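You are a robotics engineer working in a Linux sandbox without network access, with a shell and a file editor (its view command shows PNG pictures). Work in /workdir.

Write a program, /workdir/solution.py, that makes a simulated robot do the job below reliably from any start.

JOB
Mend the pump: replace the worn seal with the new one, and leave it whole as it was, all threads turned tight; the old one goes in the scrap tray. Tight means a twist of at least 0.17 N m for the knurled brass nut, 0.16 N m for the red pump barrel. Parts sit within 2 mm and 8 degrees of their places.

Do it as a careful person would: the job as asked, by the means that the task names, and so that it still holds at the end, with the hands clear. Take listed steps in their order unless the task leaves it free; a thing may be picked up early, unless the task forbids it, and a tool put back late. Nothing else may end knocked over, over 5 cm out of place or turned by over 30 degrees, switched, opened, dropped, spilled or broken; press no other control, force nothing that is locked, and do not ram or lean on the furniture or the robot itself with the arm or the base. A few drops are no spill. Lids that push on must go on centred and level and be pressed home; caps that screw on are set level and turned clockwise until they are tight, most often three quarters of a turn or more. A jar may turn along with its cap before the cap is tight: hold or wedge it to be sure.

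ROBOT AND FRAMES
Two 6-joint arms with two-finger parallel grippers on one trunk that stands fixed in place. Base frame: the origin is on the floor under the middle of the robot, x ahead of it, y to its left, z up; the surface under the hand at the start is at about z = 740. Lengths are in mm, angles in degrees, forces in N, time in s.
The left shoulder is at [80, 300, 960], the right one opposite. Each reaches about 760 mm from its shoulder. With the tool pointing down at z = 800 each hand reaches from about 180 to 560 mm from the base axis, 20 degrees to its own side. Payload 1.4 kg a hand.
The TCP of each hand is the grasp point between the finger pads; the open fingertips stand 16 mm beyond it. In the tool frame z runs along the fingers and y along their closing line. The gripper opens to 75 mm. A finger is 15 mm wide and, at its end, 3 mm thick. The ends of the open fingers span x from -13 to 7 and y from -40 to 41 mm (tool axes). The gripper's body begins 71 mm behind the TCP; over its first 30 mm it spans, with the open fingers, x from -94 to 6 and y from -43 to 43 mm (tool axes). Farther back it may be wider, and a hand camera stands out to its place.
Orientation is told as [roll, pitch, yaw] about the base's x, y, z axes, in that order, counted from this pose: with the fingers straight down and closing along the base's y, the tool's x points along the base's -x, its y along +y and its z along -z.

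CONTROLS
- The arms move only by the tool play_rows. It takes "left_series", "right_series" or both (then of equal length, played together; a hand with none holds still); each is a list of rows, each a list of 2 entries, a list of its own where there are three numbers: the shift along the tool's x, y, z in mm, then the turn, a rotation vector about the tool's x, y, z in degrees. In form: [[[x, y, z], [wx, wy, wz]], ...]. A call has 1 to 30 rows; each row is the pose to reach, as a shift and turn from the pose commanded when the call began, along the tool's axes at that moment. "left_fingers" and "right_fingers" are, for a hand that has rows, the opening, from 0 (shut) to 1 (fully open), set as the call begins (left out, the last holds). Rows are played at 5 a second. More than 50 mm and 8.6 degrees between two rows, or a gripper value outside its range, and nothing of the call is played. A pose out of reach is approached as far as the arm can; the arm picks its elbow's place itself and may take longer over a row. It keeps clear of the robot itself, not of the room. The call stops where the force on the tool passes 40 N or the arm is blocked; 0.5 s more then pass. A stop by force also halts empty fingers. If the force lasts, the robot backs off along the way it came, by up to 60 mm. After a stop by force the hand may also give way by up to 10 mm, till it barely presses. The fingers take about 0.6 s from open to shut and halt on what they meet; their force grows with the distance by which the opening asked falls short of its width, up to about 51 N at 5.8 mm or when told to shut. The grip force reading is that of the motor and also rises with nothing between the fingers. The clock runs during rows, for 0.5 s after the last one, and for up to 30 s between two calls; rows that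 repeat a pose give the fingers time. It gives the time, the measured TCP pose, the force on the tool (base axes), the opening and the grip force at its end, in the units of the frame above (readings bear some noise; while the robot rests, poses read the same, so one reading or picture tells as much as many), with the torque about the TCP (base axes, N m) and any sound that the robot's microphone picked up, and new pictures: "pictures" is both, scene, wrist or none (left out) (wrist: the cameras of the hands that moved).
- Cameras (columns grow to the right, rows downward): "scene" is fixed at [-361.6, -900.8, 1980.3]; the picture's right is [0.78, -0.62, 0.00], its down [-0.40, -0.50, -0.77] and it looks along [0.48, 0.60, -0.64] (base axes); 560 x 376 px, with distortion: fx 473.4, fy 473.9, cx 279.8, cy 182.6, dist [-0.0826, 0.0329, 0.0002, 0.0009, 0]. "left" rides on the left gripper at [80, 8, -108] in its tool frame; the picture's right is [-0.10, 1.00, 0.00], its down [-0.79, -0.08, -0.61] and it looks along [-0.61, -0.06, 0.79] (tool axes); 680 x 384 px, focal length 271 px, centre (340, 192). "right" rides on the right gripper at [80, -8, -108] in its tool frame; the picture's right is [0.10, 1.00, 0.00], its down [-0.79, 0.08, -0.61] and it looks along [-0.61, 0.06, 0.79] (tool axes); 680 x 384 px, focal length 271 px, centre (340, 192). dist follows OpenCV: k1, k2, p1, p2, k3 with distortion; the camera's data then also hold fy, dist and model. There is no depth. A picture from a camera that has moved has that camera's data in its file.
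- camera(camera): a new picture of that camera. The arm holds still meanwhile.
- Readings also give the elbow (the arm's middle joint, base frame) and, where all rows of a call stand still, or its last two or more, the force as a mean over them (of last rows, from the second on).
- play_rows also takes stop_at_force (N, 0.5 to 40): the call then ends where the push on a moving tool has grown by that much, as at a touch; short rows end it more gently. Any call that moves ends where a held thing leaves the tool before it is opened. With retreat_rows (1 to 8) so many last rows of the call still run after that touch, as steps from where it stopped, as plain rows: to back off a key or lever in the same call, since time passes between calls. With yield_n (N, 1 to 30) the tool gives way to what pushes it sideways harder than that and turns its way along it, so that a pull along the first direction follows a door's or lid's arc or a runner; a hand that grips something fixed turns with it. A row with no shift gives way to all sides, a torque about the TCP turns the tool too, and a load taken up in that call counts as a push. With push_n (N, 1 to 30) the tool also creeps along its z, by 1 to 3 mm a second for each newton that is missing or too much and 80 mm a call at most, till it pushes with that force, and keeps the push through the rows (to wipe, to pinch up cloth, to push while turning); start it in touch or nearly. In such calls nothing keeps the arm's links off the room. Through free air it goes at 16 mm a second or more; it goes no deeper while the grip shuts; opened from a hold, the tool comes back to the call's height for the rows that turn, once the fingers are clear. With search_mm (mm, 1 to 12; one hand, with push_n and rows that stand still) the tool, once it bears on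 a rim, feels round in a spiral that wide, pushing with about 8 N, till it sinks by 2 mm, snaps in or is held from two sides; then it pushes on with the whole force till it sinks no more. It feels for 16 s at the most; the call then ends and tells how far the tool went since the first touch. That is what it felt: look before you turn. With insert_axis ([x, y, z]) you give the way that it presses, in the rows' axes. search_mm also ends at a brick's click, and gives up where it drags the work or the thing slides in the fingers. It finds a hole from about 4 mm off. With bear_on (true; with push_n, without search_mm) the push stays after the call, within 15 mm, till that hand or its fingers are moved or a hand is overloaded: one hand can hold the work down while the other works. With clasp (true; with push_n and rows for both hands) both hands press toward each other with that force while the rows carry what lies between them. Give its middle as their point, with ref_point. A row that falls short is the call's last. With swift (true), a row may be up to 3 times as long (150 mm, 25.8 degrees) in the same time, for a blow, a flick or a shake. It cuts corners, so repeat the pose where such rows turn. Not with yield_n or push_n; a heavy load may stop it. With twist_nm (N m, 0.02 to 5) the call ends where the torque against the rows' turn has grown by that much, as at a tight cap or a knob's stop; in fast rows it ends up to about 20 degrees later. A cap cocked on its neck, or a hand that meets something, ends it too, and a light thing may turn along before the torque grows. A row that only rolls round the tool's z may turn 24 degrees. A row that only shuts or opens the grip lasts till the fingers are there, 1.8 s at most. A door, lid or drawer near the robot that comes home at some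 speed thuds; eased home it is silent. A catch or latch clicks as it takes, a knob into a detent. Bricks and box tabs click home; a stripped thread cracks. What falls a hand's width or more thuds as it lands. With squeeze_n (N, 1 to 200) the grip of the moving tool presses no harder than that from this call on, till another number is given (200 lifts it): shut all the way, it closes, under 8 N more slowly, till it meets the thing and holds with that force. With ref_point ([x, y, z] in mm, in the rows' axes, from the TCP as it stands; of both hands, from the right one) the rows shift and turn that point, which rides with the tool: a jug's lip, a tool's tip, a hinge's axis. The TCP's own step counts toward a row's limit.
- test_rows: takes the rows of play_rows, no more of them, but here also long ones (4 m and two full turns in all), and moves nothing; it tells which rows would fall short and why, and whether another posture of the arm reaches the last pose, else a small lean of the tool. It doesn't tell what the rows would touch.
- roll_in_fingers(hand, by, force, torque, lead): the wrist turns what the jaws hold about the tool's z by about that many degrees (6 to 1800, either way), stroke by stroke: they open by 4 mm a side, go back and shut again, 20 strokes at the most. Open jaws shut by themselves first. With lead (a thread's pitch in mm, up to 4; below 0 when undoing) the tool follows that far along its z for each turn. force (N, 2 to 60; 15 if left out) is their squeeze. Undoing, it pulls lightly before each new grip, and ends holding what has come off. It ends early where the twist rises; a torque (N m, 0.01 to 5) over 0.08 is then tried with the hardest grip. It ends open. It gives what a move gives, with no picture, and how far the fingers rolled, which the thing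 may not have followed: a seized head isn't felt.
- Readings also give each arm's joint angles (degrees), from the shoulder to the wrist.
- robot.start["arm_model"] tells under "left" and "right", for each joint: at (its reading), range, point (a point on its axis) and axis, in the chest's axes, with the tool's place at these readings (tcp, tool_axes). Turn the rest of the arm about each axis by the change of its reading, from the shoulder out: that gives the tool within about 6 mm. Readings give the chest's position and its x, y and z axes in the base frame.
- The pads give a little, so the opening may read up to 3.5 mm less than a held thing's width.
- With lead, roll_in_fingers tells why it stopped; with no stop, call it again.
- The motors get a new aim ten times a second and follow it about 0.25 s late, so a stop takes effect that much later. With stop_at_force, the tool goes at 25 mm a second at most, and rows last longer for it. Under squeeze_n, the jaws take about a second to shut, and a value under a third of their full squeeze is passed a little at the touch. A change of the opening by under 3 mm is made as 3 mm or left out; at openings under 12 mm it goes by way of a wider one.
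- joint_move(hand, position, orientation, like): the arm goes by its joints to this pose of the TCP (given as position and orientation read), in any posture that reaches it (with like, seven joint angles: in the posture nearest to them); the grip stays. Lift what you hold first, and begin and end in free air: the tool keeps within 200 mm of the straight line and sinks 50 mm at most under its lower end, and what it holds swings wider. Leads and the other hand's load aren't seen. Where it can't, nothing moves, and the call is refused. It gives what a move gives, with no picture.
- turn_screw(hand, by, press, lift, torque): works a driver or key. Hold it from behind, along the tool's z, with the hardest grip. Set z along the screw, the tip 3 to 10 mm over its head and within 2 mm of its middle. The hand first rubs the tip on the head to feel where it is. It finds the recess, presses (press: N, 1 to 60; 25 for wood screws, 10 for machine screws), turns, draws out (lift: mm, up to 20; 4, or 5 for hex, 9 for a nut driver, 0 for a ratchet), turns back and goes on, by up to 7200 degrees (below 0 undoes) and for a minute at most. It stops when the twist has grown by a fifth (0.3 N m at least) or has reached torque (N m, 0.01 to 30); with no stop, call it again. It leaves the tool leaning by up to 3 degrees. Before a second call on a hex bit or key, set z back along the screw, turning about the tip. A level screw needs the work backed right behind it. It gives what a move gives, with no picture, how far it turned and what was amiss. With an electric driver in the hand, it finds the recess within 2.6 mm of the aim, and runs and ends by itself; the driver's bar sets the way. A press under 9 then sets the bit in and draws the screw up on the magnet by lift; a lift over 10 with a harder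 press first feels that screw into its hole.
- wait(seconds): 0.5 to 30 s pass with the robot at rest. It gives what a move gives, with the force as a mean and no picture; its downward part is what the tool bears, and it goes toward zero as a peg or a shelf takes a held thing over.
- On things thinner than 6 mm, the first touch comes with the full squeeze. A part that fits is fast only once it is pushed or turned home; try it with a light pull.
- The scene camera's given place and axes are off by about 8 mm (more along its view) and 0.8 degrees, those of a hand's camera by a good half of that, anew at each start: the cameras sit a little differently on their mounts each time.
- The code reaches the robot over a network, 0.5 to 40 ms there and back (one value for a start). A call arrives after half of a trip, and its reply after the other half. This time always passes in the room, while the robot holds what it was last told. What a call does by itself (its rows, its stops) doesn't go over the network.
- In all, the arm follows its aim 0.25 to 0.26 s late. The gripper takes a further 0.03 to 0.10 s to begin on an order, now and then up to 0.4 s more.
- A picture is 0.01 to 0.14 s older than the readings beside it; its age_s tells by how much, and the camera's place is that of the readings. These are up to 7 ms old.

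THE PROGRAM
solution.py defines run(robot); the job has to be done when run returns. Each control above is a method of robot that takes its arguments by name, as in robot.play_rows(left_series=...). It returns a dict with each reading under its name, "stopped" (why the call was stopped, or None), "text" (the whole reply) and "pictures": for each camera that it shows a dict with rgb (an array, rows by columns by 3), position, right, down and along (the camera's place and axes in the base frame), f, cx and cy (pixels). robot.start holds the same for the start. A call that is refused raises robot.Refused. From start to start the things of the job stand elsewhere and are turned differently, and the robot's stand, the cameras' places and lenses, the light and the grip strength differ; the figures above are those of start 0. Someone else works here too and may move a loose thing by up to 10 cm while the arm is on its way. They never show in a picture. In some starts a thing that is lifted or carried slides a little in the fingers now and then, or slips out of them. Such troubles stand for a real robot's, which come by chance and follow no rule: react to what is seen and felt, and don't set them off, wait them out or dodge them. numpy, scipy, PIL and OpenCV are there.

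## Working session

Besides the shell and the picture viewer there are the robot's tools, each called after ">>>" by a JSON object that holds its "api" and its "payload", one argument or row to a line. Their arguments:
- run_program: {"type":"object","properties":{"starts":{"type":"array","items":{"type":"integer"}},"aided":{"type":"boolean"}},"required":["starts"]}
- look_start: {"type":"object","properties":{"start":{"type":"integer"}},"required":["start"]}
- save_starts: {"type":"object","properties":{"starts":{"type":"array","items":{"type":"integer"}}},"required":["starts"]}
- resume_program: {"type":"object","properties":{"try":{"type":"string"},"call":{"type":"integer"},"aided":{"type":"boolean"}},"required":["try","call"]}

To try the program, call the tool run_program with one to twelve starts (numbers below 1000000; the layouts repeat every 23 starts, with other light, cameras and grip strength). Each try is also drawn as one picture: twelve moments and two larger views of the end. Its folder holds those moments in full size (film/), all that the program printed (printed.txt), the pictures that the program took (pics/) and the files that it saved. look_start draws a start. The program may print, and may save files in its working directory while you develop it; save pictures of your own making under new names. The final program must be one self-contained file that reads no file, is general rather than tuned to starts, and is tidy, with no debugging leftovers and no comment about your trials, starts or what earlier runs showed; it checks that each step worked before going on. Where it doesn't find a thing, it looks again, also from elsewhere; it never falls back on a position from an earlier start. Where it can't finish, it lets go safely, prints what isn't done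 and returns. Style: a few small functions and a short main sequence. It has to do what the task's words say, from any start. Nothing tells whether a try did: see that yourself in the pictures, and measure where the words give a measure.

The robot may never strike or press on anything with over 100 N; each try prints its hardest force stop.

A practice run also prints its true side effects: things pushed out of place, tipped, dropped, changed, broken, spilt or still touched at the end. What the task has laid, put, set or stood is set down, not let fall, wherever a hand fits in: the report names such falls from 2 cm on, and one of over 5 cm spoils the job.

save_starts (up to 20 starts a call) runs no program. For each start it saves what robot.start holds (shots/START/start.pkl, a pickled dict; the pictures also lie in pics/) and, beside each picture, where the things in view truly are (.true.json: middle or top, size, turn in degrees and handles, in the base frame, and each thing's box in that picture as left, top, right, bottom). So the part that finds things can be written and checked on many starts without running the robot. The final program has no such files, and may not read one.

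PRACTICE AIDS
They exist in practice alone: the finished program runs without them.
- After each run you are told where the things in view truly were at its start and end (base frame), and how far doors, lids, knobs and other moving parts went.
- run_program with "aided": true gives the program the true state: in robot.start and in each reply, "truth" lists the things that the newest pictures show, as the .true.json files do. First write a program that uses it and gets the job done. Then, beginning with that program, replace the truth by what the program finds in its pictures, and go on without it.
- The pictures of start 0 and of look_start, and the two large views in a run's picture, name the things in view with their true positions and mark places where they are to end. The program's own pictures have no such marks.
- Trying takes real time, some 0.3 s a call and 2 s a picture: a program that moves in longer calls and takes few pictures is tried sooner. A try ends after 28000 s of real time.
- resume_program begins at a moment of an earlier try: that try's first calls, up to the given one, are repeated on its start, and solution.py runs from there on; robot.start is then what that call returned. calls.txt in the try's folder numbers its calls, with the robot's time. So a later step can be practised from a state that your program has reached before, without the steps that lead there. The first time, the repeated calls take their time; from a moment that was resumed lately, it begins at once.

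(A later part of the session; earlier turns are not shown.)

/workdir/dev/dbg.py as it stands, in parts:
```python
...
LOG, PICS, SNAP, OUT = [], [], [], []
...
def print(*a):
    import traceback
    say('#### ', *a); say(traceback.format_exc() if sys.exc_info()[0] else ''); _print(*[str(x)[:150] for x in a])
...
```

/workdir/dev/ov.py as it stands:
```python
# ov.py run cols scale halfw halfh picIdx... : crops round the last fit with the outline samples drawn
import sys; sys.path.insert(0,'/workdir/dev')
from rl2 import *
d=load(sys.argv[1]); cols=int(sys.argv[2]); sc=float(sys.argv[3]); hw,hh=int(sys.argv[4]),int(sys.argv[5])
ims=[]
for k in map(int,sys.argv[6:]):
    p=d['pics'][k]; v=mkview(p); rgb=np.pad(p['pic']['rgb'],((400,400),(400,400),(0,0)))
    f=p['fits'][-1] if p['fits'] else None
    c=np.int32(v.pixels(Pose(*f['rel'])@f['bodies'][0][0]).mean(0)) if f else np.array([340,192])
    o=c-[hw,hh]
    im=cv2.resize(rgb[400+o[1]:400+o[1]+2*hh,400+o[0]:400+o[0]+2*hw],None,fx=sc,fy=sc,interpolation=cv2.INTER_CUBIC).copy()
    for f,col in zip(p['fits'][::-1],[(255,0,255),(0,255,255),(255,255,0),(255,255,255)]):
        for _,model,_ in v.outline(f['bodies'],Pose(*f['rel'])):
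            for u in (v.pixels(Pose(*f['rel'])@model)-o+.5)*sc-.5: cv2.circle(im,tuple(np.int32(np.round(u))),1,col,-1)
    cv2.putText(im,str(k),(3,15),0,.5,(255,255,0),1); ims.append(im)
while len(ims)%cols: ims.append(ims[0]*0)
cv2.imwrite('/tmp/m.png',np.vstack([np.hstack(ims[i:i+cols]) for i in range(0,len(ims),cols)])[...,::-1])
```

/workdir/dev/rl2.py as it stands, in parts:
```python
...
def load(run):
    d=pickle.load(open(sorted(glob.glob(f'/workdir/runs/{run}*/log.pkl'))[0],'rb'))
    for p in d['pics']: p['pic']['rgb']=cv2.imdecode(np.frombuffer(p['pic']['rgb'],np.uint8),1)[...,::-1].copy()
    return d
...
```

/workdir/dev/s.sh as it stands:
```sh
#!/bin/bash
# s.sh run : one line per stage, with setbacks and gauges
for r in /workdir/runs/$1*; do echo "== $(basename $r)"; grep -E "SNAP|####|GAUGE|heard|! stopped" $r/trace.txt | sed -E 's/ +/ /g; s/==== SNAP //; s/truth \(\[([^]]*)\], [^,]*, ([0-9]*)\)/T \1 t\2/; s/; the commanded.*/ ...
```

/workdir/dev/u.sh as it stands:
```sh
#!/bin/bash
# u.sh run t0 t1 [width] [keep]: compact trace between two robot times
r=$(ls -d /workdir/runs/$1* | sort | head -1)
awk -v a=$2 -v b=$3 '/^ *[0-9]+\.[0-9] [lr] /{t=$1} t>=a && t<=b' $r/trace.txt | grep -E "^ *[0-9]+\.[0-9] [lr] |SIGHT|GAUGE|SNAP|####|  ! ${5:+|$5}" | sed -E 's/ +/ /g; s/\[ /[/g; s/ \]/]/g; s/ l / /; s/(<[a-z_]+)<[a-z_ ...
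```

>>> {"api": "run_program", "payload": {
  "starts": [3,4,5,6,9,11,16,19],
  "aided": true
}}

```text
start 3: the program ran to its end; ended at 1038 s after 625 calls; force stops 0; side effects: none; picture: runs/036_start3/film.png
truly, at the start (base frame, mm): new seal middle [514.0, 265.0, 745.0], turned 40.0 degrees; red pump barrel middle [477.0, 155.0, 854.0], turned -90.0 degrees; scrap top [366.0, 76.0, 744.0], turned -139.0 degrees; front orange clip middle [432.0, -383.0, 776.0], turned to 80.0 degrees (shut 0.0, open 80.0); brush wheel middle [437.0, -240.0, 756.0], turned -75.0 degrees; blue cleaner tub middle [461.0, -375.0, 764.0], turned -90.0 degrees; back orange clip middle [512.0, -383.0, 776.0], turned to 80.0 degrees (shut 0.0, open 80.0); brush wheel middle [517.0, -250.0, 756.0], turned -84.0 degrees; black handle middle [470.0, -130.0, 751.0], turned -86.0 degrees; yellow sponge middle [437.0, -500.0, 767.0], turned -76.0 degrees; scrap tray middle [366.0, 76.0, 751.0], turned -139.0 degrees; clear cleaner lid middle [517.0, -565.0, 758.0], turned -87.0 degrees; leaflet middle [726.0, -375.0, 873.0], turned -90.0 degrees; leaflet middle [691.0, 103.0, 873.0], turned -82.0 degrees; thirteen tooth sprocket middle [445.0, -702.0, 777.0], turned -112.0 degrees
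truly, at the end (base frame, mm): red pump barrel middle [477.0, 155.0, 854.0], turned -23.0 degrees; worn seal middle [367.0, 72.0, 749.0], turned -121.0 degrees; scrap top [366.0, 76.0, 744.0], turned -139.0 degrees; front orange clip middle [432.0, -383.0, 776.0], turned to 80.0 degrees (shut 0.0, open 80.0); blue cleaner tub middle [461.0, -375.0, 764.0], turned -90.0 degrees; brush wheel middle [437.0, -240.0, 756.0], turned -75.0 degrees; yellow sponge middle [437.0, -500.0, 767.0], turned -76.0 degrees; back orange clip middle [512.0, -383.0, 776.0], turned to 80.0 degrees (shut 0.0, open 80.0); brush wheel middle [517.0, -250.0, 756.0], turned -84.0 degrees; scrap tray middle [366.0, 76.0, 751.0], turned -139.0 degrees; paddle wheel middle [512.0, -185.0, 756.0], turned -100.0 degrees; black handle middle [470.0, -130.0, 751.0], turned -86.0 degrees; clear cleaner lid middle [517.0, -565.0, 758.0], turned -87.0 degrees; sixteen tooth sprocket middle [351.0, -694.0, 777.0], turned -119.0 degrees; thirteen tooth sprocket middle [445.0, -702.0, 777.0], turned -112.0 degrees; leaflet middle [726.0, -375.0, 873.0], turned -90.0 degrees
truly, parts that move: front orange clip turns from 0 (shut) to 80 (open) degrees: 80 at the start, 80 to 80 on the way, 80 at the end; back orange clip turns from 0 (shut) to 80 (open) degrees: 80 at the start, 80 to 80 on the way, 80 at the end
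The pump is mended.
real 985 cpu 29 pics 207 last screw_down barrel

start 4: the program ran to its end; ended at 1038 s after 641 calls; force stops 0; side effects: none; picture: runs/036_start4/film.png
truly, at the start (base frame, mm): new seal middle [444.0, 208.0, 745.0], turned -18.0 degrees; red pump barrel middle [477.0, 105.0, 854.0], turned -90.0 degrees; scrap top [449.0, -30.0, 744.0], turned -87.0 degrees; brush wheel middle [437.0, -290.0, 756.0], turned -75.0 degrees; brush wheel middle [517.0, -300.0, 756.0], turned -84.0 degrees; front orange clip middle [432.0, -433.0, 776.0], turned to 80.0 degrees (shut 0.0, open 80.0); paddle wheel middle [512.0, -235.0, 756.0], turned -100.0 degrees; black handle middle [470.0, -180.0, 751.0], turned -86.0 degrees; blue cleaner tub middle [461.0, -425.0, 764.0], turned -90.0 degrees; back orange clip middle [512.0, -433.0, 776.0], turned to 80.0 degrees (shut 0.0, open 80.0); yellow sponge middle [437.0, -550.0, 767.0], turned -76.0 degrees; scrap tray middle [449.0, -30.0, 751.0], turned -87.0 degrees; leaflet middle [726.0, -425.0, 873.0], turned -90.0 degrees; leaflet middle [694.0, 97.0, 873.0], turned -91.0 degrees; clear cleaner lid middle [517.0, -615.0, 758.0], turned -87.0 degrees
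truly, at the end (base frame, mm): red pump barrel middle [477.0, 105.0, 854.0], turned -21.0 degrees; worn seal middle [452.0, -34.0, 749.0], turned -123.0 degrees; scrap top [449.0, -30.0, 744.0], turned -87.0 degrees; front orange clip middle [432.0, -433.0, 776.0], turned to 80.0 degrees (shut 0.0, open 80.0); brush wheel middle [437.0, -290.0, 756.0], turned -75.0 degrees; blue cleaner tub middle [461.0, -425.0, 764.0], turned -90.0 degrees; back orange clip middle [512.0, -433.0, 776.0], turned to 80.0 degrees (shut 0.0, open 80.0); brush wheel middle [517.0, -300.0, 756.0], turned -84.0 degrees; paddle wheel middle [512.0, -235.0, 756.0], turned -100.0 degrees; yellow sponge middle [437.0, -550.0, 767.0], turned -76.0 degrees; black handle middle [470.0, -180.0, 751.0], turned -86.0 degrees; clear cleaner lid middle [517.0, -615.0, 758.0], turned -87.0 degrees; scrap tray middle [449.0, -30.0, 751.0], turned -87.0 degrees; leaflet middle [726.0, -425.0, 873.0], turned -90.0 degrees
truly, parts that move: front orange clip turns from 0 (shut) to 80 (open) degrees: 80 at the start, 80 to 80 on the way, 80 at the end; back orange clip turns from 0 (shut) to 80 (open) degrees: 80 at the start, 80 to 80 on the way, 80 at the end
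Setback: the new seal slipped from the fingers
The pump is mended.
real 981 cpu 28 pics 206 last screw_down barrel

start 5: the program ran to its end; ended at 946 s after 584 calls; force stops 4, the hardest at 40 N; side effects: none; picture: runs/036_start5/film.png
truly, at the start (base frame, mm): new seal middle [371.0, 50.0, 745.0], turned -133.0 degrees; red pump barrel middle [477.0, 55.0, 854.0], turned -90.0 degrees; scrap top [423.0, -151.0, 744.0], turned 79.0 degrees; brush wheel middle [437.0, -340.0, 756.0], turned -75.0 degrees; black handle middle [470.0, -230.0, 751.0], turned -86.0 degrees; paddle wheel middle [512.0, -285.0, 756.0], turned -100.0 degrees; brush wheel middle [517.0, -350.0, 756.0], turned -84.0 degrees; scrap tray middle [423.0, -151.0, 751.0], turned 79.0 degrees; front orange clip middle [432.0, -483.0, 776.0], turned to 80.0 degrees (shut 0.0, open 80.0); blue cleaner tub middle [461.0, -475.0, 764.0], turned -90.0 degrees; back orange clip middle [512.0, -483.0, 776.0], turned to 80.0 degrees (shut 0.0, open 80.0); yellow sponge middle [437.0, -600.0, 767.0], turned -76.0 degrees; leaflet middle [726.0, -475.0, 873.0], turned -90.0 degrees; leaflet middle [659.0, 21.0, 873.0], turned -86.0 degrees; clear cleaner lid middle [517.0, -665.0, 758.0], turned -87.0 degrees
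truly, at the end (base frame, mm): new seal middle [476.0, 57.0, 884.0], turned -140.0 degrees; white spreader middle [306.0, -10.0, 748.0], turned -136.0 degrees; knurled brass nut middle [282.0, 56.0, 744.0], turned -21.0 degrees; red pump barrel middle [389.0, 323.0, 804.0], turned 83.0 degrees; worn seal middle [435.0, -162.0, 749.0], turned -137.0 degrees; scrap top [423.0, -151.0, 744.0], turned 79.0 degrees; brush wheel middle [437.0, -340.0, 756.0], turned -75.0 degrees; front orange clip middle [432.0, -483.0, 776.0], turned to 80.0 degrees (shut 0.0, open 80.0); blue cleaner tub middle [461.0, -475.0, 764.0], turned -90.0 degrees; black handle middle [470.0, -230.0, 751.0], turned -86.0 degrees; brush wheel middle [517.0, -350.0, 756.0], turned -84.0 degrees; paddle wheel middle [512.0, -285.0, 756.0], turned -100.0 degrees; back orange clip middle [512.0, -483.0, 776.0], turned to 80.0 degrees (shut 0.0, open 80.0); scrap tray middle [423.0, -151.0, 751.0], turned 79.0 degrees; yellow sponge middle [437.0, -600.0, 767.0], turned -76.0 degrees; clear cleaner lid middle [517.0, -665.0, 758.0], turned -87.0 degrees
truly, parts that move: front orange clip turns from 0 (shut) to 80 (open) degrees: 80 at the start, 80 to 80 on the way, 80 at the end; back orange clip turns from 0 (shut) to 80 (open) degrees: 80 at the start, 80 to 80 on the way, 80 at the end
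Setback: the barrel does not come off
Setback: the new seal does not go on
Setback: the new seal slipped from the fingers
Stopped: the new seal is not found. Not done: put on the new seal, put on the spreader, put on the nut, put on the barrel
real 850 cpu 32 pics 186 last put_on new seal

start 6: the program ran to its end; ended at 515 s after 287 calls; force stops 0; side effects: none; picture: runs/036_start6/film.png
truly, at the start (base frame, mm): new seal middle [407.0, 86.0, 745.0], turned 1.0 degrees; red pump barrel middle [477.0, 105.0, 854.0], turned -90.0 degrees; scrap top [400.0, -31.0, 744.0], turned 122.0 degrees; brush wheel middle [437.0, -290.0, 756.0], turned -75.0 degrees; brush wheel middle [517.0, -300.0, 756.0], turned -84.0 degrees; front orange clip middle [432.0, -433.0, 776.0], turned to 80.0 degrees (shut 0.0, open 80.0); paddle wheel middle [512.0, -235.0, 756.0], turned -100.0 degrees; black handle middle [470.0, -180.0, 751.0], turned -86.0 degrees; blue cleaner tub middle [461.0, -425.0, 764.0], turned -90.0 degrees; back orange clip middle [512.0, -433.0, 776.0], turned to 80.0 degrees (shut 0.0, open 80.0); yellow sponge middle [437.0, -550.0, 767.0], turned -76.0 degrees; scrap tray middle [400.0, -31.0, 751.0], turned 122.0 degrees; leaflet middle [726.0, -425.0, 873.0], turned -90.0 degrees; clear cleaner lid middle [517.0, -615.0, 758.0], turned -87.0 degrees; leaflet middle [737.0, 115.0, 873.0], turned -90.0 degrees
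truly, at the end (base frame, mm): new seal middle [407.0, 86.0, 745.0], turned 1.0 degrees; white spreader middle [320.0, 187.0, 751.0], turned -109.0 degrees; knurled brass nut middle [299.0, 113.0, 744.0], turned -100.0 degrees; red pump barrel middle [392.0, 355.0, 804.0], turned -7.0 degrees; worn seal middle [320.0, 187.0, 745.0], turned -109.0 degrees; scrap top [400.0, -31.0, 744.0], turned 122.0 degrees; front orange clip middle [432.0, -433.0, 776.0], turned to 80.0 degrees (shut 0.0, open 80.0); brush wheel middle [437.0, -290.0, 756.0], turned -75.0 degrees; blue cleaner tub middle [461.0, -425.0, 764.0], turned -90.0 degrees; back orange clip middle [512.0, -433.0, 776.0], turned to 80.0 degrees (shut 0.0, open 80.0); brush wheel middle [517.0, -300.0, 756.0], turned -84.0 degrees; yellow sponge middle [437.0, -550.0, 767.0], turned -76.0 degrees; paddle wheel middle [512.0, -235.0, 756.0], turned -100.0 degrees; black handle middle [470.0, -180.0, 751.0], turned -86.0 degrees; clear cleaner lid middle [517.0, -615.0, 758.0], turned -87.0 degrees; scrap tray middle [400.0, -31.0, 751.0], turned 122.0 degrees
truly, parts that move: front orange clip turns from 0 (shut) to 80 (open) degrees: 80 at the start, 80 to 80 on the way, 80 at the end; back orange clip turns from 0 (shut) to 80 (open) degrees: 80 at the start, 80 to 80 on the way, 80 at the end
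Setback: the worn seal does not come off
Setback: there is no free way for the hand
Setback: there is no free way for the hand
Setback: there is no free way for the hand
Setback: there is no free way for the hand
Stopped: the worn seal keeps going wrong. Not done: take off the worn seal, put on the new seal, put on the spreader, put on the nut, put on the barrel
real 438 cpu 16 pics 69 last take_off worn seal

start 9: the program ran to its end; ended at 456 s after 262 calls; force stops 0; side effects: none; picture: runs/036_start9/film.png
truly, at the start (base frame, mm): new seal middle [450.0, -93.0, 745.0], turned -74.0 degrees; red pump barrel middle [477.0, 105.0, 854.0], turned -90.0 degrees; scrap top [366.0, 78.0, 744.0], turned -177.0 degrees; brush wheel middle [437.0, -290.0, 756.0], turned -75.0 degrees; front orange clip middle [432.0, -433.0, 776.0], turned to 80.0 degrees (shut 0.0, open 80.0); brush wheel middle [517.0, -300.0, 756.0], turned -84.0 degrees; paddle wheel middle [512.0, -235.0, 756.0], turned -100.0 degrees; blue cleaner tub middle [461.0, -425.0, 764.0], turned -90.0 degrees; black handle middle [470.0, -180.0, 751.0], turned -86.0 degrees; back orange clip middle [512.0, -433.0, 776.0], turned to 80.0 degrees (shut 0.0, open 80.0); scrap tray middle [366.0, 78.0, 751.0], turned -177.0 degrees; yellow sponge middle [437.0, -550.0, 767.0], turned -76.0 degrees; leaflet middle [726.0, -425.0, 873.0], turned -90.0 degrees; leaflet middle [664.0, 54.0, 873.0], turned -83.0 degrees; clear cleaner lid middle [517.0, -615.0, 758.0], turned -87.0 degrees
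truly, at the end (base frame, mm): new seal middle [450.0, -93.0, 745.0], turned -74.0 degrees; white spreader middle [346.0, 218.0, 751.0], turned -86.0 degrees; knurled brass nut middle [289.0, 174.0, 744.0], turned -86.0 degrees; red pump barrel middle [388.0, 353.0, 804.0], turned -6.0 degrees; worn seal middle [346.0, 218.0, 745.0], turned -87.0 degrees; scrap top [366.0, 78.0, 744.0], turned -177.0 degrees; front orange clip middle [432.0, -433.0, 776.0], turned to 80.0 degrees (shut 0.0, open 80.0); brush wheel middle [437.0, -290.0, 756.0], turned -75.0 degrees; blue cleaner tub middle [461.0, -425.0, 764.0], turned -90.0 degrees; back orange clip middle [512.0, -433.0, 776.0], turned to 80.0 degrees (shut 0.0, open 80.0); brush wheel middle [517.0, -300.0, 756.0], turned -84.0 degrees; yellow sponge middle [437.0, -550.0, 767.0], turned -76.0 degrees; paddle wheel middle [512.0, -235.0, 756.0], turned -100.0 degrees; black handle middle [470.0, -180.0, 751.0], turned -86.0 degrees; scrap tray middle [366.0, 78.0, 751.0], turned -177.0 degrees; clear cleaner lid middle [517.0, -615.0, 758.0], turned -87.0 degrees
truly, parts that move: front orange clip turns from 0 (shut) to 80 (open) degrees: 80 at the start, 80 to 80 on the way, 80 at the end; back orange clip turns from 0 (shut) to 80 (open) degrees: 80 at the start, 80 to 80 on the way, 80 at the end
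Setback: the worn seal does not come off
Setback: there is no free way for the hand
Setback: there is no free way for the hand
Setback: there is no free way for the hand
Setback: there is no free way for the hand
Stopped: the worn seal keeps going wrong. Not done: take off the worn seal, put on the new seal, put on the spreader, put on the nut, put on the barrel
real 418 cpu 14 pics 63 last take_off worn seal

start 11: the program ran to its end; ended at 1071 s after 652 calls; force stops 0; side effects: none; picture: runs/036_start11/film.png
truly, at the start (base frame, mm): new seal middle [545.0, -15.0, 745.0], turned -47.0 degrees; red pump barrel middle [477.0, 105.0, 854.0], turned -90.0 degrees; scrap top [370.0, -38.0, 744.0], turned -134.0 degrees; brush wheel middle [437.0, -290.0, 756.0], turned -75.0 degrees; front orange clip middle [432.0, -433.0, 776.0], turned to 80.0 degrees (shut 0.0, open 80.0); brush wheel middle [517.0, -300.0, 756.0], turned -84.0 degrees; paddle wheel middle [512.0, -235.0, 756.0], turned -100.0 degrees; black handle middle [470.0, -180.0, 751.0], turned -86.0 degrees; blue cleaner tub middle [461.0, -425.0, 764.0], turned -90.0 degrees; back orange clip middle [512.0, -433.0, 776.0], turned to 80.0 degrees (shut 0.0, open 80.0); yellow sponge middle [437.0, -550.0, 767.0], turned -76.0 degrees; scrap tray middle [370.0, -38.0, 751.0], turned -134.0 degrees; leaflet middle [726.0, -425.0, 873.0], turned -90.0 degrees; clear cleaner lid middle [517.0, -615.0, 758.0], turned -87.0 degrees; leaflet middle [764.0, 46.0, 873.0], turned -80.0 degrees
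truly, at the end (base frame, mm): red pump barrel middle [477.0, 105.0, 854.0], turned -21.0 degrees; worn seal middle [368.0, -37.0, 749.0], turned -124.0 degrees; scrap top [370.0, -38.0, 744.0], turned -134.0 degrees; front orange clip middle [432.0, -433.0, 776.0], turned to 80.0 degrees (shut 0.0, open 80.0); brush wheel middle [437.0, -290.0, 756.0], turned -75.0 degrees; blue cleaner tub middle [461.0, -425.0, 764.0], turned -90.0 degrees; back orange clip middle [512.0, -433.0, 776.0], turned to 80.0 degrees (shut 0.0, open 80.0); brush wheel middle [517.0, -300.0, 756.0], turned -84.0 degrees; yellow sponge middle [437.0, -550.0, 767.0], turned -76.0 degrees; paddle wheel middle [512.0, -235.0, 756.0], turned -100.0 degrees; black handle middle [470.0, -180.0, 751.0], turned -86.0 degrees; scrap tray middle [370.0, -38.0, 751.0], turned -134.0 degrees; clear cleaner lid middle [517.0, -615.0, 758.0], turned -87.0 degrees; leaflet middle [726.0, -425.0, 873.0], turned -90.0 degrees
truly, parts that move: front orange clip turns from 0 (shut) to 80 (open) degrees: 80 at the start, 80 to 80 on the way, 80 at the end; back orange clip turns from 0 (shut) to 80 (open) degrees: 80 at the start, 80 to 80 on the way, 80 at the end
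The pump is mended.
real 994 cpu 30 pics 210 last screw_down barrel

start 16: the program ran to its end; ended at 1604 s after 1405 calls; force stops 0; side effects: none; picture: runs/036_start16/film.png
truly, at the start (base frame, mm): new seal middle [581.0, 14.0, 745.0], turned 131.0 degrees; red pump barrel middle [477.0, 105.0, 854.0], turned -90.0 degrees; scrap top [459.0, -76.0, 744.0], turned 111.0 degrees; brush wheel middle [437.0, -290.0, 756.0], turned -75.0 degrees; front orange clip middle [432.0, -433.0, 776.0], turned to 80.0 degrees (shut 0.0, open 80.0); brush wheel middle [517.0, -300.0, 756.0], turned -84.0 degrees; paddle wheel middle [512.0, -235.0, 756.0], turned -100.0 degrees; blue cleaner tub middle [461.0, -425.0, 764.0], turned -90.0 degrees; black handle middle [470.0, -180.0, 751.0], turned -86.0 degrees; back orange clip middle [512.0, -433.0, 776.0], turned to 80.0 degrees (shut 0.0, open 80.0); scrap tray middle [459.0, -76.0, 751.0], turned 111.0 degrees; yellow sponge middle [437.0, -550.0, 767.0], turned -76.0 degrees; leaflet middle [726.0, -425.0, 873.0], turned -90.0 degrees; clear cleaner lid middle [517.0, -615.0, 758.0], turned -87.0 degrees; leaflet middle [772.0, 75.0, 873.0], turned -106.0 degrees
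truly, at the end (base frame, mm): new seal middle [477.0, 105.0, 860.0], turned 131.0 degrees; white spreader middle [315.0, 168.0, 748.0], turned 55.0 degrees; knurled brass nut middle [295.0, 102.0, 744.0], turned -90.0 degrees; red pump barrel middle [397.0, 358.0, 804.0], turned -9.0 degrees; worn seal middle [463.0, -84.0, 749.0], turned -120.0 degrees; scrap top [459.0, -76.0, 744.0], turned 111.0 degrees; front orange clip middle [432.0, -433.0, 776.0], turned to 80.0 degrees (shut 0.0, open 80.0); brush wheel middle [437.0, -290.0, 756.0], turned -75.0 degrees; blue cleaner tub middle [461.0, -425.0, 764.0], turned -90.0 degrees; back orange clip middle [512.0, -433.0, 776.0], turned to 80.0 degrees (shut 0.0, open 80.0); brush wheel middle [517.0, -300.0, 756.0], turned -84.0 degrees; yellow sponge middle [437.0, -550.0, 767.0], turned -76.0 degrees; paddle wheel middle [512.0, -235.0, 756.0], turned -100.0 degrees; black handle middle [470.0, -180.0, 751.0], turned -86.0 degrees; scrap tray middle [459.0, -76.0, 751.0], turned 111.0 degrees; clear cleaner lid middle [517.0, -615.0, 758.0], turned -87.0 degrees
truly, parts that move: front orange clip turns from 0 (shut) to 80 (open) degrees: 80 at the start, 80 to 80 on the way, 80 at the end; back orange clip turns from 0 (shut) to 80 (open) degrees: 80 at the start, 80 to 80 on the way, 80 at the end
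Setback: the new seal slipped from the fingers
Setback: the spreader does not go on
Setback: the spreader does not go on
Setback: the spreader does not go on
Setback: the spreader does not go on
Setback: the spreader does not go on
Stopped: the spreader keeps going wrong. Not done: put on the spreader, put on the nut, put on the barrel
real 1715 cpu 63 pics 642 last recover spreader

start 19: the program ran to its end; ended at 653 s after 428 calls; force stops 0; side effects: none; picture: runs/036_start19/film.png
truly, at the start (base frame, mm): new seal middle [507.0, -90.0, 745.0], turned -175.0 degrees; red pump barrel middle [477.0, 105.0, 854.0], turned -90.0 degrees; scrap top [329.0, -32.0, 744.0], turned -36.0 degrees; brush wheel middle [437.0, -290.0, 756.0], turned -75.0 degrees; front orange clip middle [432.0, -433.0, 776.0], turned to 80.0 degrees (shut 0.0, open 80.0); brush wheel middle [517.0, -300.0, 756.0], turned -84.0 degrees; paddle wheel middle [512.0, -235.0, 756.0], turned -100.0 degrees; blue cleaner tub middle [461.0, -425.0, 764.0], turned -90.0 degrees; black handle middle [470.0, -180.0, 751.0], turned -86.0 degrees; back orange clip middle [512.0, -433.0, 776.0], turned to 80.0 degrees (shut 0.0, open 80.0); yellow sponge middle [437.0, -550.0, 767.0], turned -76.0 degrees; scrap tray middle [329.0, -32.0, 751.0], turned -36.0 degrees; leaflet middle [720.0, 204.0, 873.0], turned -77.0 degrees; leaflet middle [726.0, -425.0, 873.0], turned -90.0 degrees; clear cleaner lid middle [517.0, -615.0, 758.0], turned -87.0 degrees
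truly, at the end (base frame, mm): white spreader middle [320.0, 185.0, 748.0], turned -170.0 degrees; knurled brass nut middle [299.0, 112.0, 744.0], turned -98.0 degrees; red pump barrel middle [396.0, 368.0, 804.0], turned 145.0 degrees; worn seal middle [331.0, -35.0, 749.0], turned -137.0 degrees; scrap top [330.0, -32.0, 744.0], turned -36.0 degrees; front orange clip middle [432.0, -433.0, 776.0], turned to 80.0 degrees (shut 0.0, open 80.0); brush wheel middle [437.0, -290.0, 756.0], turned -75.0 degrees; blue cleaner tub middle [461.0, -425.0, 764.0], turned -90.0 degrees; back orange clip middle [512.0, -433.0, 776.0], turned to 80.0 degrees (shut 0.0, open 80.0); brush wheel middle [517.0, -300.0, 756.0], turned -84.0 degrees; yellow sponge middle [437.0, -550.0, 767.0], turned -76.0 degrees; paddle wheel middle [512.0, -235.0, 756.0], turned -100.0 degrees; black handle middle [470.0, -180.0, 751.0], turned -86.0 degrees; scrap tray middle [330.0, -32.0, 751.0], turned -36.0 degrees; clear cleaner lid middle [517.0, -615.0, 758.0], turned -87.0 degrees; leaflet middle [726.0, -425.0, 873.0], turned -90.0 degrees
truly, parts that move: front orange clip turns from 0 (shut) to 80 (open) degrees: 80 at the start, 80 to 80 on the way, 80 at the end; back orange clip turns from 0 (shut) to 80 (open) degrees: 80 at the start, 80 to 80 on the way, 80 at the end
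Setback: the new seal slipped from the fingers
Setback: the new seal slipped from the fingers
Setback: the new seal is not home
Stopped: the new seal is not found. Not done: put on the new seal, put on the spreader, put on the nut, put on the barrel
real 628 cpu 23 pics 131 last put_on new seal
```

```bash
cd /workdir/dev; sed -i 's#grep -E "SNAP|####|GAUGE|heard|! stopped" $r/trace.txt#grep -E "SNAP|####|   GAUGE|heard|! stopped" $r/trace.txt | grep -v _gauge#' s.sh; ./s.sh 036 | sed 's/take_off/off/g; s/put_on/on/g; s/slip_on [a-z ]*[0-9.]*|//g' | cut -c1-900
```

```text
./s.sh: line 4: syntax error: unexpected end of file from `for' command on line 3
```

```bash
cd /workdir/dev; for s in 6 9; do awk '/SNAP take_off spreader/{f=1} /SNAP take_off worn/{f=0} f' ../runs/036_start$s/trace.txt | grep -E "grip|settle|pic .* (draw|locate<seize)|error" | sed -E 's/ +/ /g; s/ o=.*miss/ miss/; s/hold .* part/part/' | cut -c1-150 | tail -8; echo; done; for s in 3 4 5 11 16 19; do awk '/SNAP take_off spreader/{f=1} /SNAP take_off worn/{f=0} f' ../runs/036_start$s/trace.txt | grep -E "grip|pic .* draw" | sed -E 's/ +/ /g; s/ o=.*miss/ miss/; s/hold .* part/part/' | cut -c1-150; done
```

```text
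 error [-1.93 -0.23 -1.29] [2.1 2.1 0.22] true [469.13 102.51 910.18]
 pic 45 locate<seize<draw_off
 error [-1.98 0.29 -1.1 ] [2.2 1.99 0.39] true [471.18 102.73 888.17]
 404.5 l shiver<settle<seize p=[473.3 100.1 886.8] miss=[-0.4 0.5 -1.7] F=[-3.4, 1.4, -1.9] Tz=-0.01 w=44.6 g=0.1
 406.2 l grip<seize<draw_off p=[473.4 99.7 887.2] miss=[-0.5 0.9 -2.1] F=[-3.6, 1.5, 0.6] Tz=0.02 w=20.7 g=26.0
 pic 46 draw_off<take_off<persist part [476.68 100.16 160.87] truth ([476.0, 105.0, 906.0], -90.0, 1)

 error [-0.28 4.08 -1.78] [3.88 2.8 0.63] true [471.24 94.9 912.73]
 pic 45 locate<seize<draw_off
 error [-0.51 4.37 -2.01] [3.83 2.67 0.78] true [474.04 98.09 889.4 ]
 380.0 l shiver<settle<seize p=[474.7 97.2 886.8] miss=[-0.1 0.5 -1.7] F=[-0.5, 0.9, 0.9] Tz=0.01 w=44.6 g=0.0
 381.7 l grip<seize<draw_off p=[474.7 97. 886.9] miss=[-0.1 0.7 -1.8] F=[-0.3, -0.4, 0.2] Tz=0.0 w=20.9 g=30.7
 pic 46 draw_off<take_off<persist part [479.51 96.83 161.7 ] truth ([478.0, 105.0, 907.0], -90.0, 1)

 381.0 l grip<seize<draw_off p=[473.5 156. 885.2] miss=[ 1. 0.4 -0.2] F=[-3.8, 1.1, -0.3] Tz=0.01 w=20.8 g=26.2
 pic 46 draw_off<take_off<persist part [476.57 154.52 160.84] truth ([477.0, 155.0, 908.0], -90.0, 0)
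 372.6 l grip<seize<draw_off p=[472.7 105.8 886.3] miss=[ 0.8 -0.2 0.6] F=[0.9, -1.1, 1.3] Tz=0.01 w=20.9 g=26.2
 pic 46 draw_off<take_off<persist part [477.13 105.32 163.27] truth ([478.0, 105.0, 909.0], -90.0, 0)
 573.7 l grip<seize<draw_off p=[477. 62.1 885.5] miss=[ 2. -0. -0.5] F=[-3.5, 2.6, -0.8] Tz=0.0 w=21.1 g=27.2
 pic 62 draw_off<take_off<persist part [483.32 62.76 168.44] truth ([483.0, 54.0, 914.0], -90.0, 0)
 388.1 l grip<seize<draw_off p=[473.6 107. 883.2] miss=[1.3 0.5 1.9] F=[2.0, -1.8, 0.2] Tz=0.0 w=26.8 g=30.6
 397.5 l grip<seize<draw_off p=[474.8 107.5 885.8] miss=[ 0.1 -0.1 0.8] F=[3.3, -2.3, 0.9] Tz=-0.03 w=20.8 g=31.4
 pic 47 draw_off<take_off<persist part [478.63 106.86 162.83] truth ([478.0, 105.0, 910.0], -56.0, 1)
 388.9 l grip<seize<draw_off p=[474.9 105.3 884.9] miss=[ 0.9 -0. 0.2] F=[-7.7, 3.3, -0.5] Tz=0.04 w=20.9 g=27.0
 pic 46 draw_off<take_off<persist part [481.26 105.01 161.22] truth ([477.0, 105.0, 909.0], -89.0, 0)
 397.4 l grip<seize<draw_off p=[474.1 105.8 884.8] miss=[0.9 0.3 0.3] F=[-1.9, 0.5, 0.6] Tz=-0.03 w=20.8 g=26.3
 pic 47 draw_off<take_off<persist part [481.34 104.79 161.57] truth ([479.0, 105.0, 910.0], -91.0, 0)
```

```bash
cd /workdir/dev; cat > s.sh <<'E'
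#!/bin/bash
# s.sh run : one line per stage, with setbacks and gauges
for r in /workdir/runs/$1*; do echo "== $(basename $r)"; grep -E "SNAP|####|GAUGE|heard|! stopped" $r/trace.txt | grep -v _gauge | grep -vE "SNAP (slip_on|lower_b)" | sed -E 's/ +/ /g; s/==== SNAP //; s/truth \(\[[^,]*,[^,]*, ([^]]*)\], [^,]*, ([0-9]*)\)/T\1 t\2/; s/; the commanded.*//; s/\(left hand\)//; s/\.0,/,/g; s/stopped in row [0-9]+ : the//; s/take_off/off/; s/put_on/on/; s/ GAUGE [a-z ]*/G /; s/#### Setback: the/SB/; s/torque grew.*/tq/; s/screw_down [a-z]*/screw/; s/ ([0-9]+)\.[0-9]$/ \1/' | cut -c1-60 | tr '\n' '|' | cut -c1-${2:-900}; done
E
./s.sh 036; ./u.sh 036_start6 396 430 150; python ov.py 036_start6 3 2.5 75 70 46 47 48; python - <<'E'
from rl2 import *
d=load('036_start6'); ims=[cv2.resize(d['pics'][k]['pic']['rgb'][60:240,250:440],None,fx=2,fy=2,interpolation=cv2.INTER_CUBIC) for k in (45,46,47)]
d=load('036_start9'); ims+=[cv2.resize(d['pics'][k]['pic']['rgb'][60:240,250:440],None,fx=2,fy=2,interpolation=cv2.INTER_CUBIC) for k in (45,46,47)]
cv2.imwrite('/tmp/m.png',np.vstack([np.hstack(ims[:3]),np.hstack(ims[3:])])[...,::-1])
E
```

```text
== 036_start11
off barrel 14|off nut 146|off spreader 370|off worn seal 410|on new seal 462|G 115.41 T860.0 t0|on spreader 525|G 118.32 T866.0 t0|on nut 586|screw 647| !  tq|G 134.08 T878.0 t0|on barrel 861|screw 950| !  tq|G 50.27 T854.0 t0|#### The pump is mended.|
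== 036_start16
off barrel 15|off nut 149|off spreader 370|off worn seal 402|on new seal 430| !  held thing left the tool|SB new seal slipped from the fingers|recover new seal 499|G 140.99 T885.0 t4|on new seal 516|G 116.48 T860.0 t0|on spreader 544|SB spreader does not go on|recover spreader 717|on spreader 740|SB spreader does not go on|recover spreader 941|on spreader 964|SB spreader does not go on|recover spreader 1159|on spreader 1181|SB spreader does not go on|recover spreader 1364|on spreader 1386|SB spreader does not go on|#### Stopped: the spreader keeps going wrong. Not done: put |recover spreader 1576|
== 036_start19
off barrel 14|off nut 162|off spreader 379|off worn seal 410|on new seal 439| ! heard: thud |  held thing left the tool|SB new seal slipped from the fingers|recover new seal 472|G -1.0 T745.0 t0|on new seal 488| !  held thing left the tool|SB new seal slipped from the fingers|recover new seal 559|G 141.9 T885.0 t3|on new seal 575| ! heard: thud|G -1.0 truth None|SB new seal is not home|recover new seal 604|G -1.0 truth None|on new seal 617|#### Stopped: the new seal is not found. Not done: put on th|
== 036_start3
off barrel 14|off nut 145|off spreader 363|off worn seal 393|on new seal 419|G 115.22 T860.0 t0|on spreader 485|G 117.95 T866.0 t0|on nut 534|screw 588| !  tq|G 134.71 T878.0 t0|on barrel 802|screw 912| !  tq|G 50.26 T854.0 t0|#### The pump is mended.|
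== 036_start4
off barrel 14|off nut 144|off spreader 357|off worn seal 384|on new seal 411| !  held thing left the tool|SB new seal slipped from the fingers|recover new seal 428|on new seal 430|G 115.61 T860.0 t2|on spreader 492|G 118.23 T866.0 t1|on nut 560|screw 613| !  tq|G 134.42 T878.0 t0|on barrel 829|screw 916| !  tq|G 50.29 T854.0 t0|#### The pump is mended.|
== 036_start5
off barrel 14| !  force on the tool passed its limit at 40 N (the readings| !  force on the tool passed its limit at 40 N (the readings| !  force on the tool passed its limit at 40 N (the readings| !  force on the tool passed its limit at 40 N (the readings|SB barrel does not come off|recover barrel 149|G 54.63 T858.0 t0|off barrel 164|off nut 211|off spreader 554|off worn seal 585|on new seal 621|SB new seal does not go on|recover new seal 815|on new seal 837| !  held thing left the tool|SB new seal slipped from the fingers|recover new seal 895|G -1.0 T884.0 t30|on new seal 911|#### Stopped: the new seal is not found. Not done: put on th|
== 036_start6
off barrel 14|off nut 157|off spreader 388|off worn seal 418|SB worn seal does not come off|recover worn seal 434|G -1.0 T745.0 t0|off worn seal 449|SBre is no free way for the hand|recover worn seal 499|off worn seal 501|SBre is no free way for the hand|recover worn seal 501|off worn seal 504|SBre is no free way for the hand|recover worn seal 504|off worn seal 506|SBre is no free way for the hand|#### Stopped: the worn seal keeps going wrong. Not done: tak|
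== 036_start9
off barrel 14|off nut 154|off spreader 364|off worn seal 393|SB worn seal does not come off|recover worn seal 409|G -1.0 T745.0 t0|off worn seal 425|SBre is no free way for the hand|recover worn seal 440|off worn seal 442|SBre is no free way for the hand|recover worn seal 442|off worn seal 444|SBre is no free way for the hand|recover worn seal 444|off worn seal 446|SBre is no free way for the hand|#### Stopped: the worn seal keeps going wrong. Not done: tak|
 396.4 go<travel p=[325.1 132.7 990.5] o[0. -14.7 -24.8] m[1.6 -1.1 0.1] Fz=-1.4 T-0.05 w=74.8
 397.4 go<travel p=[325.1 132.7 990.5] o[-0.1 -14.7 -24.8] m[1.6 -1.1 0.1] Fz=-2.0 T-0.04 w=74.8
 400.2 go<travel p=[472.4 103. 910.4] o[0.1 -14.9 -4.9] m[0.5 -2.3 -0.4] Fz=1.5 T-0.04 w=44.6
 401.2 go<reach_for p=[471.2 102.2 888.] o[0.3 -14.5 -4.9] m[1.7 -1.5 -0.9] Fz=1.5 T0.01 w=44.6
 404.5 shiver<settle p=[473.3 100.1 886.8] o[-0. -15.1 -5.3] m[-0.4 0.5 -1.7] Fz=-1.9 T-0.01 w=44.6
 406.2 grip<seize p=[473.4 99.7 887.2] o[-0. -15.2 -5.3] m[-0.5 0.9 -2.1] Fz=0.6 T0.02 w=20.7
 408.0 go<slide o[0.1 -14.7 -5.1] m[-0.3 0.2 4.1] Fz=-2.0 T-0.01 w=20.7 part=[476.7 100.2 160.9]
 408.8 go<travel o[0.1 -14.7 -5.1] m[-0.3 0.3 4.] Fz=-2.4 T-0.07 w=20.7 part=[476.7 100.1 161.]
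 412.3 go<travel o[0. -14.9 -24.9] m[0.8 -0.6 -1.1] Fz=3.5 T0.01 w=20.7 part=[319.1 180.7 33.1]
 415.0 go<set_down o[0. -14.8 -24.8] m[0.4 -1.1 -8.1] Fz=14.5 T0.06 w=20.7 part=[319.5 181.2 2.1]
 415.9 relax<set_down o[0. -14.8 -24.8] m[-0.3 -0.1 -0.9] Fz=2.8 T0.08 w=20.7 part=[319.8 181.3 3.]
 416.8 release<set_down p=[316.3 182.4 770.] o[0.1 -14.8 -24.9] m[-0.1 0.3 -0.8] Fz=0.9 T-0.01 w=32.9
 418.4 go<set_down p=[316.3 182.2 826.7] o[0.1 -14.7 -25.] m[0.3 -0.6 0.4] Fz=-3.6 T-0.02 w=32.9
==== SNAP take_off worn seal 418.4
 419.8 go<travel p=[316.7 182.8 918.5] o[0. -14.8 -25.] m[-0.1 -1.2 0.5] Fz=-2.6 T-0.02 w=32.9
 422.5 go<travel p=[472.8 99.5 911.6] o[-0.1 -15.1 -5.1] m[0.1 1.1 -1.6] Fz=2.9 T-0.04 w=52.9
 424.0 go<reach_for p=[472. 100.7 875.] o[0.3 -14.9 -5.] m[0.9 0. -1.4] Fz=2.3 T0.03 w=52.9
 427.2 shiver<settle p=[471.9 101.2 871.8] o[0.1 -14.9 -5.2] m[1. -0.5 -0.2] Fz=0.3 T-0.03 w=52.9
 429.2 grip<seize p=[471.9 101. 871.8] o[-0. -14.9 -5.1] m[1. -0.3 -0.2] Fz=-0.3 T0.02 w=24.6
```

View /tmp/m.png

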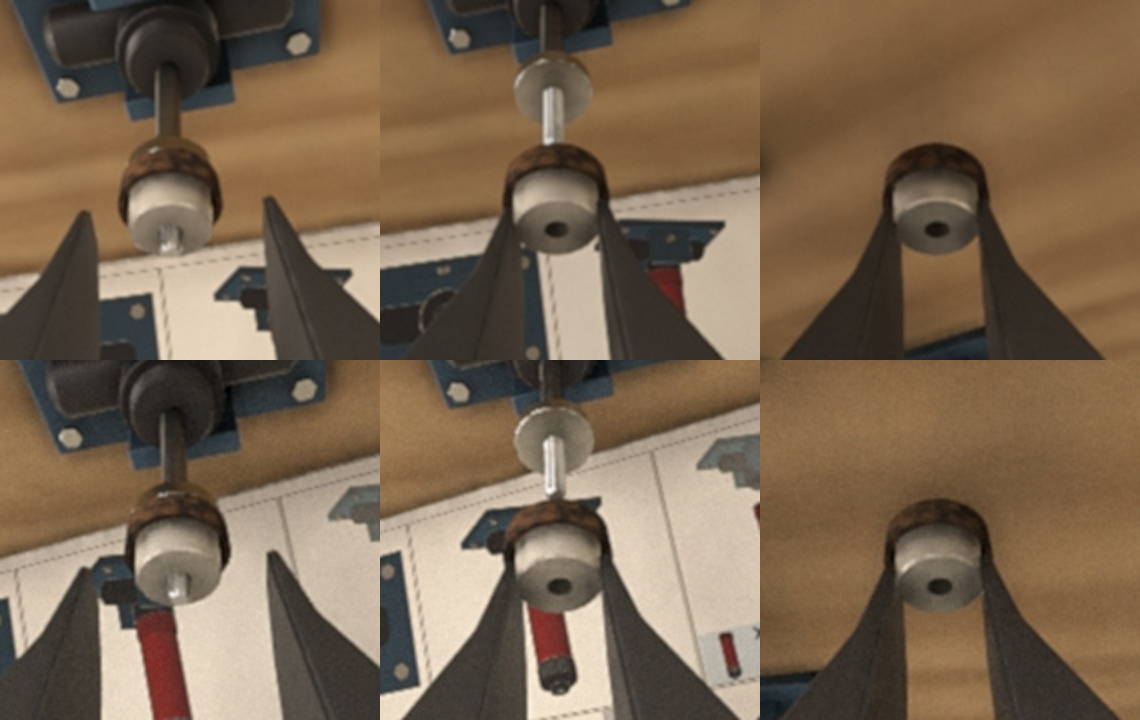

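```bash
cd /workdir/dev; for s in 036_start3 036_start4 036_start5 036_start11 036_start16 036_start19 034_start0 034_start7; do awk '/SNAP take_off worn/{f=1} /SNAP put_on/{f=0} f' ../runs/$s/trace.txt | grep -E "grip|draw_off<t.*truth|slide<draw" | sed -E 's/ +/ /g; s/ p=.*miss/ miss/; s/hold .* part/part/; s/Tz=[^ ]* //' | cut -c1-130 | head -4 | tr '\n' '|'; echo; done; python - <<'E'
from rl2 import *
for run in ('036_start6','036_start9','036_start3','036_start4'):
    d=load(run)
    for k in (44,45,46,47): print(run,k,{n:v for n,v in d['pics'][k]['truth'].items() if n in('worn seal','spreader')})
E
```

```text
 403.6 l grip<seize<draw_off miss=[ 1.7 -0.3 1.9] F=[3.6, -1.1, 0.6] w=27.6 g=26.8| 405.5 l go<slide<draw_off miss=[-0.1 -1. 2.9] F=[1.2, -0.3, -2.4] w=27.6 g=26.5 part=[478.2 157.1 162.1]| pic 51 draw_off<take_off<persist part [478.18 157.11 162.08] truth ([478.0, 154.0, 915.0], -89.0, 1)|
 395.5 l grip<seize<draw_off miss=[2. 0.8 1.4] F=[-6.0, 2.8, 0.4] w=27.7 g=26.4| 397.4 l go<slide<draw_off miss=[0.8 1. 3.5] F=[-0.6, 0.5, -3.3] w=27.5 g=25.4 part=[476. 103.9 161.5]| pic 51 draw_off<take_off<persist part [478.2 103.65 162.83] truth ([478.0, 105.0, 907.0], -88.0, 1)|
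 603.2 l grip<seize<draw_off miss=[ 1.2 -1.4 -3.1] F=[-0.2, 1.4, 0.2] w=27.7 g=27.0| 605.1 l go<slide<draw_off miss=[ 2.5 -1.7 -2.4] F=[-15.1, 7.0, -3.9] w=27.7 g=26.4 part=[480. 63.6 167.3]| pic 67 draw_off<take_off<persist part [481.31 63.39 165.28] truth ([479.0, 54.0, 908.0], -90.0, 1)|
 418.7 l grip<seize<draw_off miss=[ 1. -0.5 3.8] F=[-7.9, 3.1, 0.1] w=27.1 g=30.3| 420.6 l go<slide<draw_off miss=[ 0.6 -0.3 6.7] F=[5.9, -3.8, -1.1] w=27.1 g=30.3 part=[477.8 107.4 158.3]| pic 52 draw_off<take_off<persist part [480.27 106.98 159.49] truth ([478.0, 105.0, 904.0], -80.0, 0)|
 413.6 l grip<seize<draw_off miss=[-0.5 0.5 -1.3] F=[-0.7, 0.2, -0.1] w=27.6 g=27.1| 415.5 l go<slide<draw_off miss=[1.2 0.7 7.1] F=[-6.3, 2.9, -3.8] w=27.6 g=27.9 part=[478. 104.3 157.9]| pic 51 draw_off<take_off<persist part [478.03 104.3 157.91] truth ([475.0, 106.0, 901.0], -89.0, 1)|
 422.1 l grip<seize<draw_off miss=[ 0.5 0.9 -1. ] F=[-0.2, -0.5, 0.4] w=27.6 g=25.4| 424.0 l go<slide<draw_off miss=[-0. 0.2 3.4] F=[1.6, -1.1, -1.4] w=27.6 g=25.4 part=[478.6 105.7 161.6]| pic 52 draw_off<take_off<persist part [478.59 105.69 161.56] truth ([477.0, 104.0, 905.0], -90.0, 0)|
 402.3 l grip<seize<draw_off miss=[0.3 0.5 1.1] F=[0.8, 0.1, -0.3] w=27.8 g=30.3| 404.2 l go<slide<draw_off miss=[-0.5 1.4 1.7] F=[-0.5, -0.2, -1.6] w=27.8 g=30.3 part=[479.1 200.1 163.3]| pic 51 draw_off<take_off<persist part [480.46 199.48 164.1 ] truth ([478.0, 205.0, 909.0], -90.0, 1)|
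 431.0 l grip<seize<draw_off miss=[0.4 1.4 0.6] F=[8.5, -4.7, 1.8] w=27.6 g=27.4| 432.9 l go<slide<draw_off miss=[0.3 1.1 6.9] F=[-1.8, 1.4, -3.6] w=27.6 g=27.4 part=[480. 107.1 158. ]| pic 61 draw_off<take_off<persist part [479.96 107.09 158.02] truth ([477.0, 105.0, 904.0], -87.0, 0)|
036_start6 44 {'spreader': ([477.0, 105.0, 866.0], -90.0, 0), 'worn seal': ([477.0, 105.0, 860.0], -90.0, 0)}
036_start6 45 {'spreader': ([477.0, 105.0, 866.0], -90.0, 0), 'worn seal': ([477.0, 105.0, 860.0], -90.0, 0)}
036_start6 46 {'spreader': ([476.0, 105.0, 906.0], -90.0, 1), 'worn seal': ([476.0, 105.0, 900.0], -89.0, 1)}
036_start6 47 {'spreader': ([320.0, 187.0, 781.0], -109.0, 0), 'worn seal': ([320.0, 187.0, 775.0], -109.0, 0)}
036_start9 44 {'spreader': ([477.0, 105.0, 866.0], -90.0, 0), 'worn seal': ([477.0, 105.0, 860.0], -90.0, 0)}
036_start9 45 {'spreader': ([477.0, 105.0, 866.0], -90.0, 0), 'worn seal': ([477.0, 105.0, 860.0], -90.0, 0)}
036_start9 46 {'spreader': ([478.0, 105.0, 907.0], -90.0, 1), 'worn seal': ([478.0, 105.0, 901.0], -90.0, 0)}
036_start9 47 {'spreader': ([347.0, 218.0, 777.0], -87.0, 1), 'worn seal': ([347.0, 217.0, 771.0], -87.0, 1)}
036_start3 44 {'spreader': ([477.0, 155.0, 866.0], -90.0, 0), 'worn seal': ([477.0, 155.0, 860.0], -90.0, 0)}
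036_start3 45 {'spreader': ([477.0, 155.0, 866.0], -90.0, 0), 'worn seal': ([477.0, 155.0, 860.0], -90.0, 0)}
036_start3 46 {'spreader': ([477.0, 155.0, 908.0], -90.0, 0), 'worn seal': ([477.0, 156.0, 867.0], -90.0, 0)}
036_start3 47 {'spreader': ([311.0, 250.0, 780.0], -36.0, 1), 'worn seal': ([477.0, 156.0, 867.0], -90.0, 0)}
036_start4 44 {'spreader': ([477.0, 105.0, 866.0], -90.0, 0), 'worn seal': ([477.0, 105.0, 860.0], -90.0, 0)}
036_start4 45 {'spreader': ([477.0, 105.0, 866.0], -90.0, 0), 'worn seal': ([477.0, 105.0, 860.0], -90.0, 0)}
036_start4 46 {'spreader': ([478.0, 105.0, 909.0], -90.0, 0), 'worn seal': ([477.0, 105.0, 860.0], -90.0, 0)}
036_start4 47 {'spreader': ([324.0, 33.0, 778.0], -131.0, 1), 'worn seal': ([477.0, 105.0, 860.0], -90.0, 0)}
```

```bash
cd /workdir/dev; python - <<'E'
from rl2 import *
d=load('036_start6')
print([(k,p['tag']) for k,p in enumerate(d['pics'])][:12])
import glob
ims=[]
for k in (5,6,48):
    ims.append(d['pics'][k]['pic']['rgb'][::-1,::-1])
cv2.imwrite('/tmp/m.png',np.vstack(ims[:2])[...,::-1])
E
ls ../runs/036_start6/film ../shots/6/pics; ls /workdir; ls /workdir/*.png /workdir/dev/*.png /tmp/*.png 2>/dev/null | head -20
```

```text
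[(0, 'calibrate<prepare'), (1, 'calibrate<prepare'), (2, 'calibrate<prepare'), (3, 'calibrate<prepare'), (4, 'outlooks<find_pump<prepare'), (5, 'outlooks<find_pump<prepare'), (6, 'locate<find_pump<prepare'), (7, 'outlooks<survey<free_place'), (8, 'outlooks<survey<free_place'), (9, 'locate<reach_for<draw_off'), (10, 'locate<seize<unscrew'), (11, 'locate<seize<unscrew')]
../runs/036_start6/film:
00_0s.png
01_24s.png
02_53s.png
03_76s.png
04_102s.png
05_135s.png
06_173s.png
07_219s.png
08_275s.png
09_344s.png
10_429s.png
11_515s.png

../shots/6/pics:
000_left.json
000_left.png
000_left.true.json
000_right.json
000_right.png
000_right.true.json
000_scene.json
000_scene.png
000_scene.true.json
dev
pics
runs
shots
solution.py
start0
/tmp/a.png
/tmp/b.png
/tmp/m.png
```

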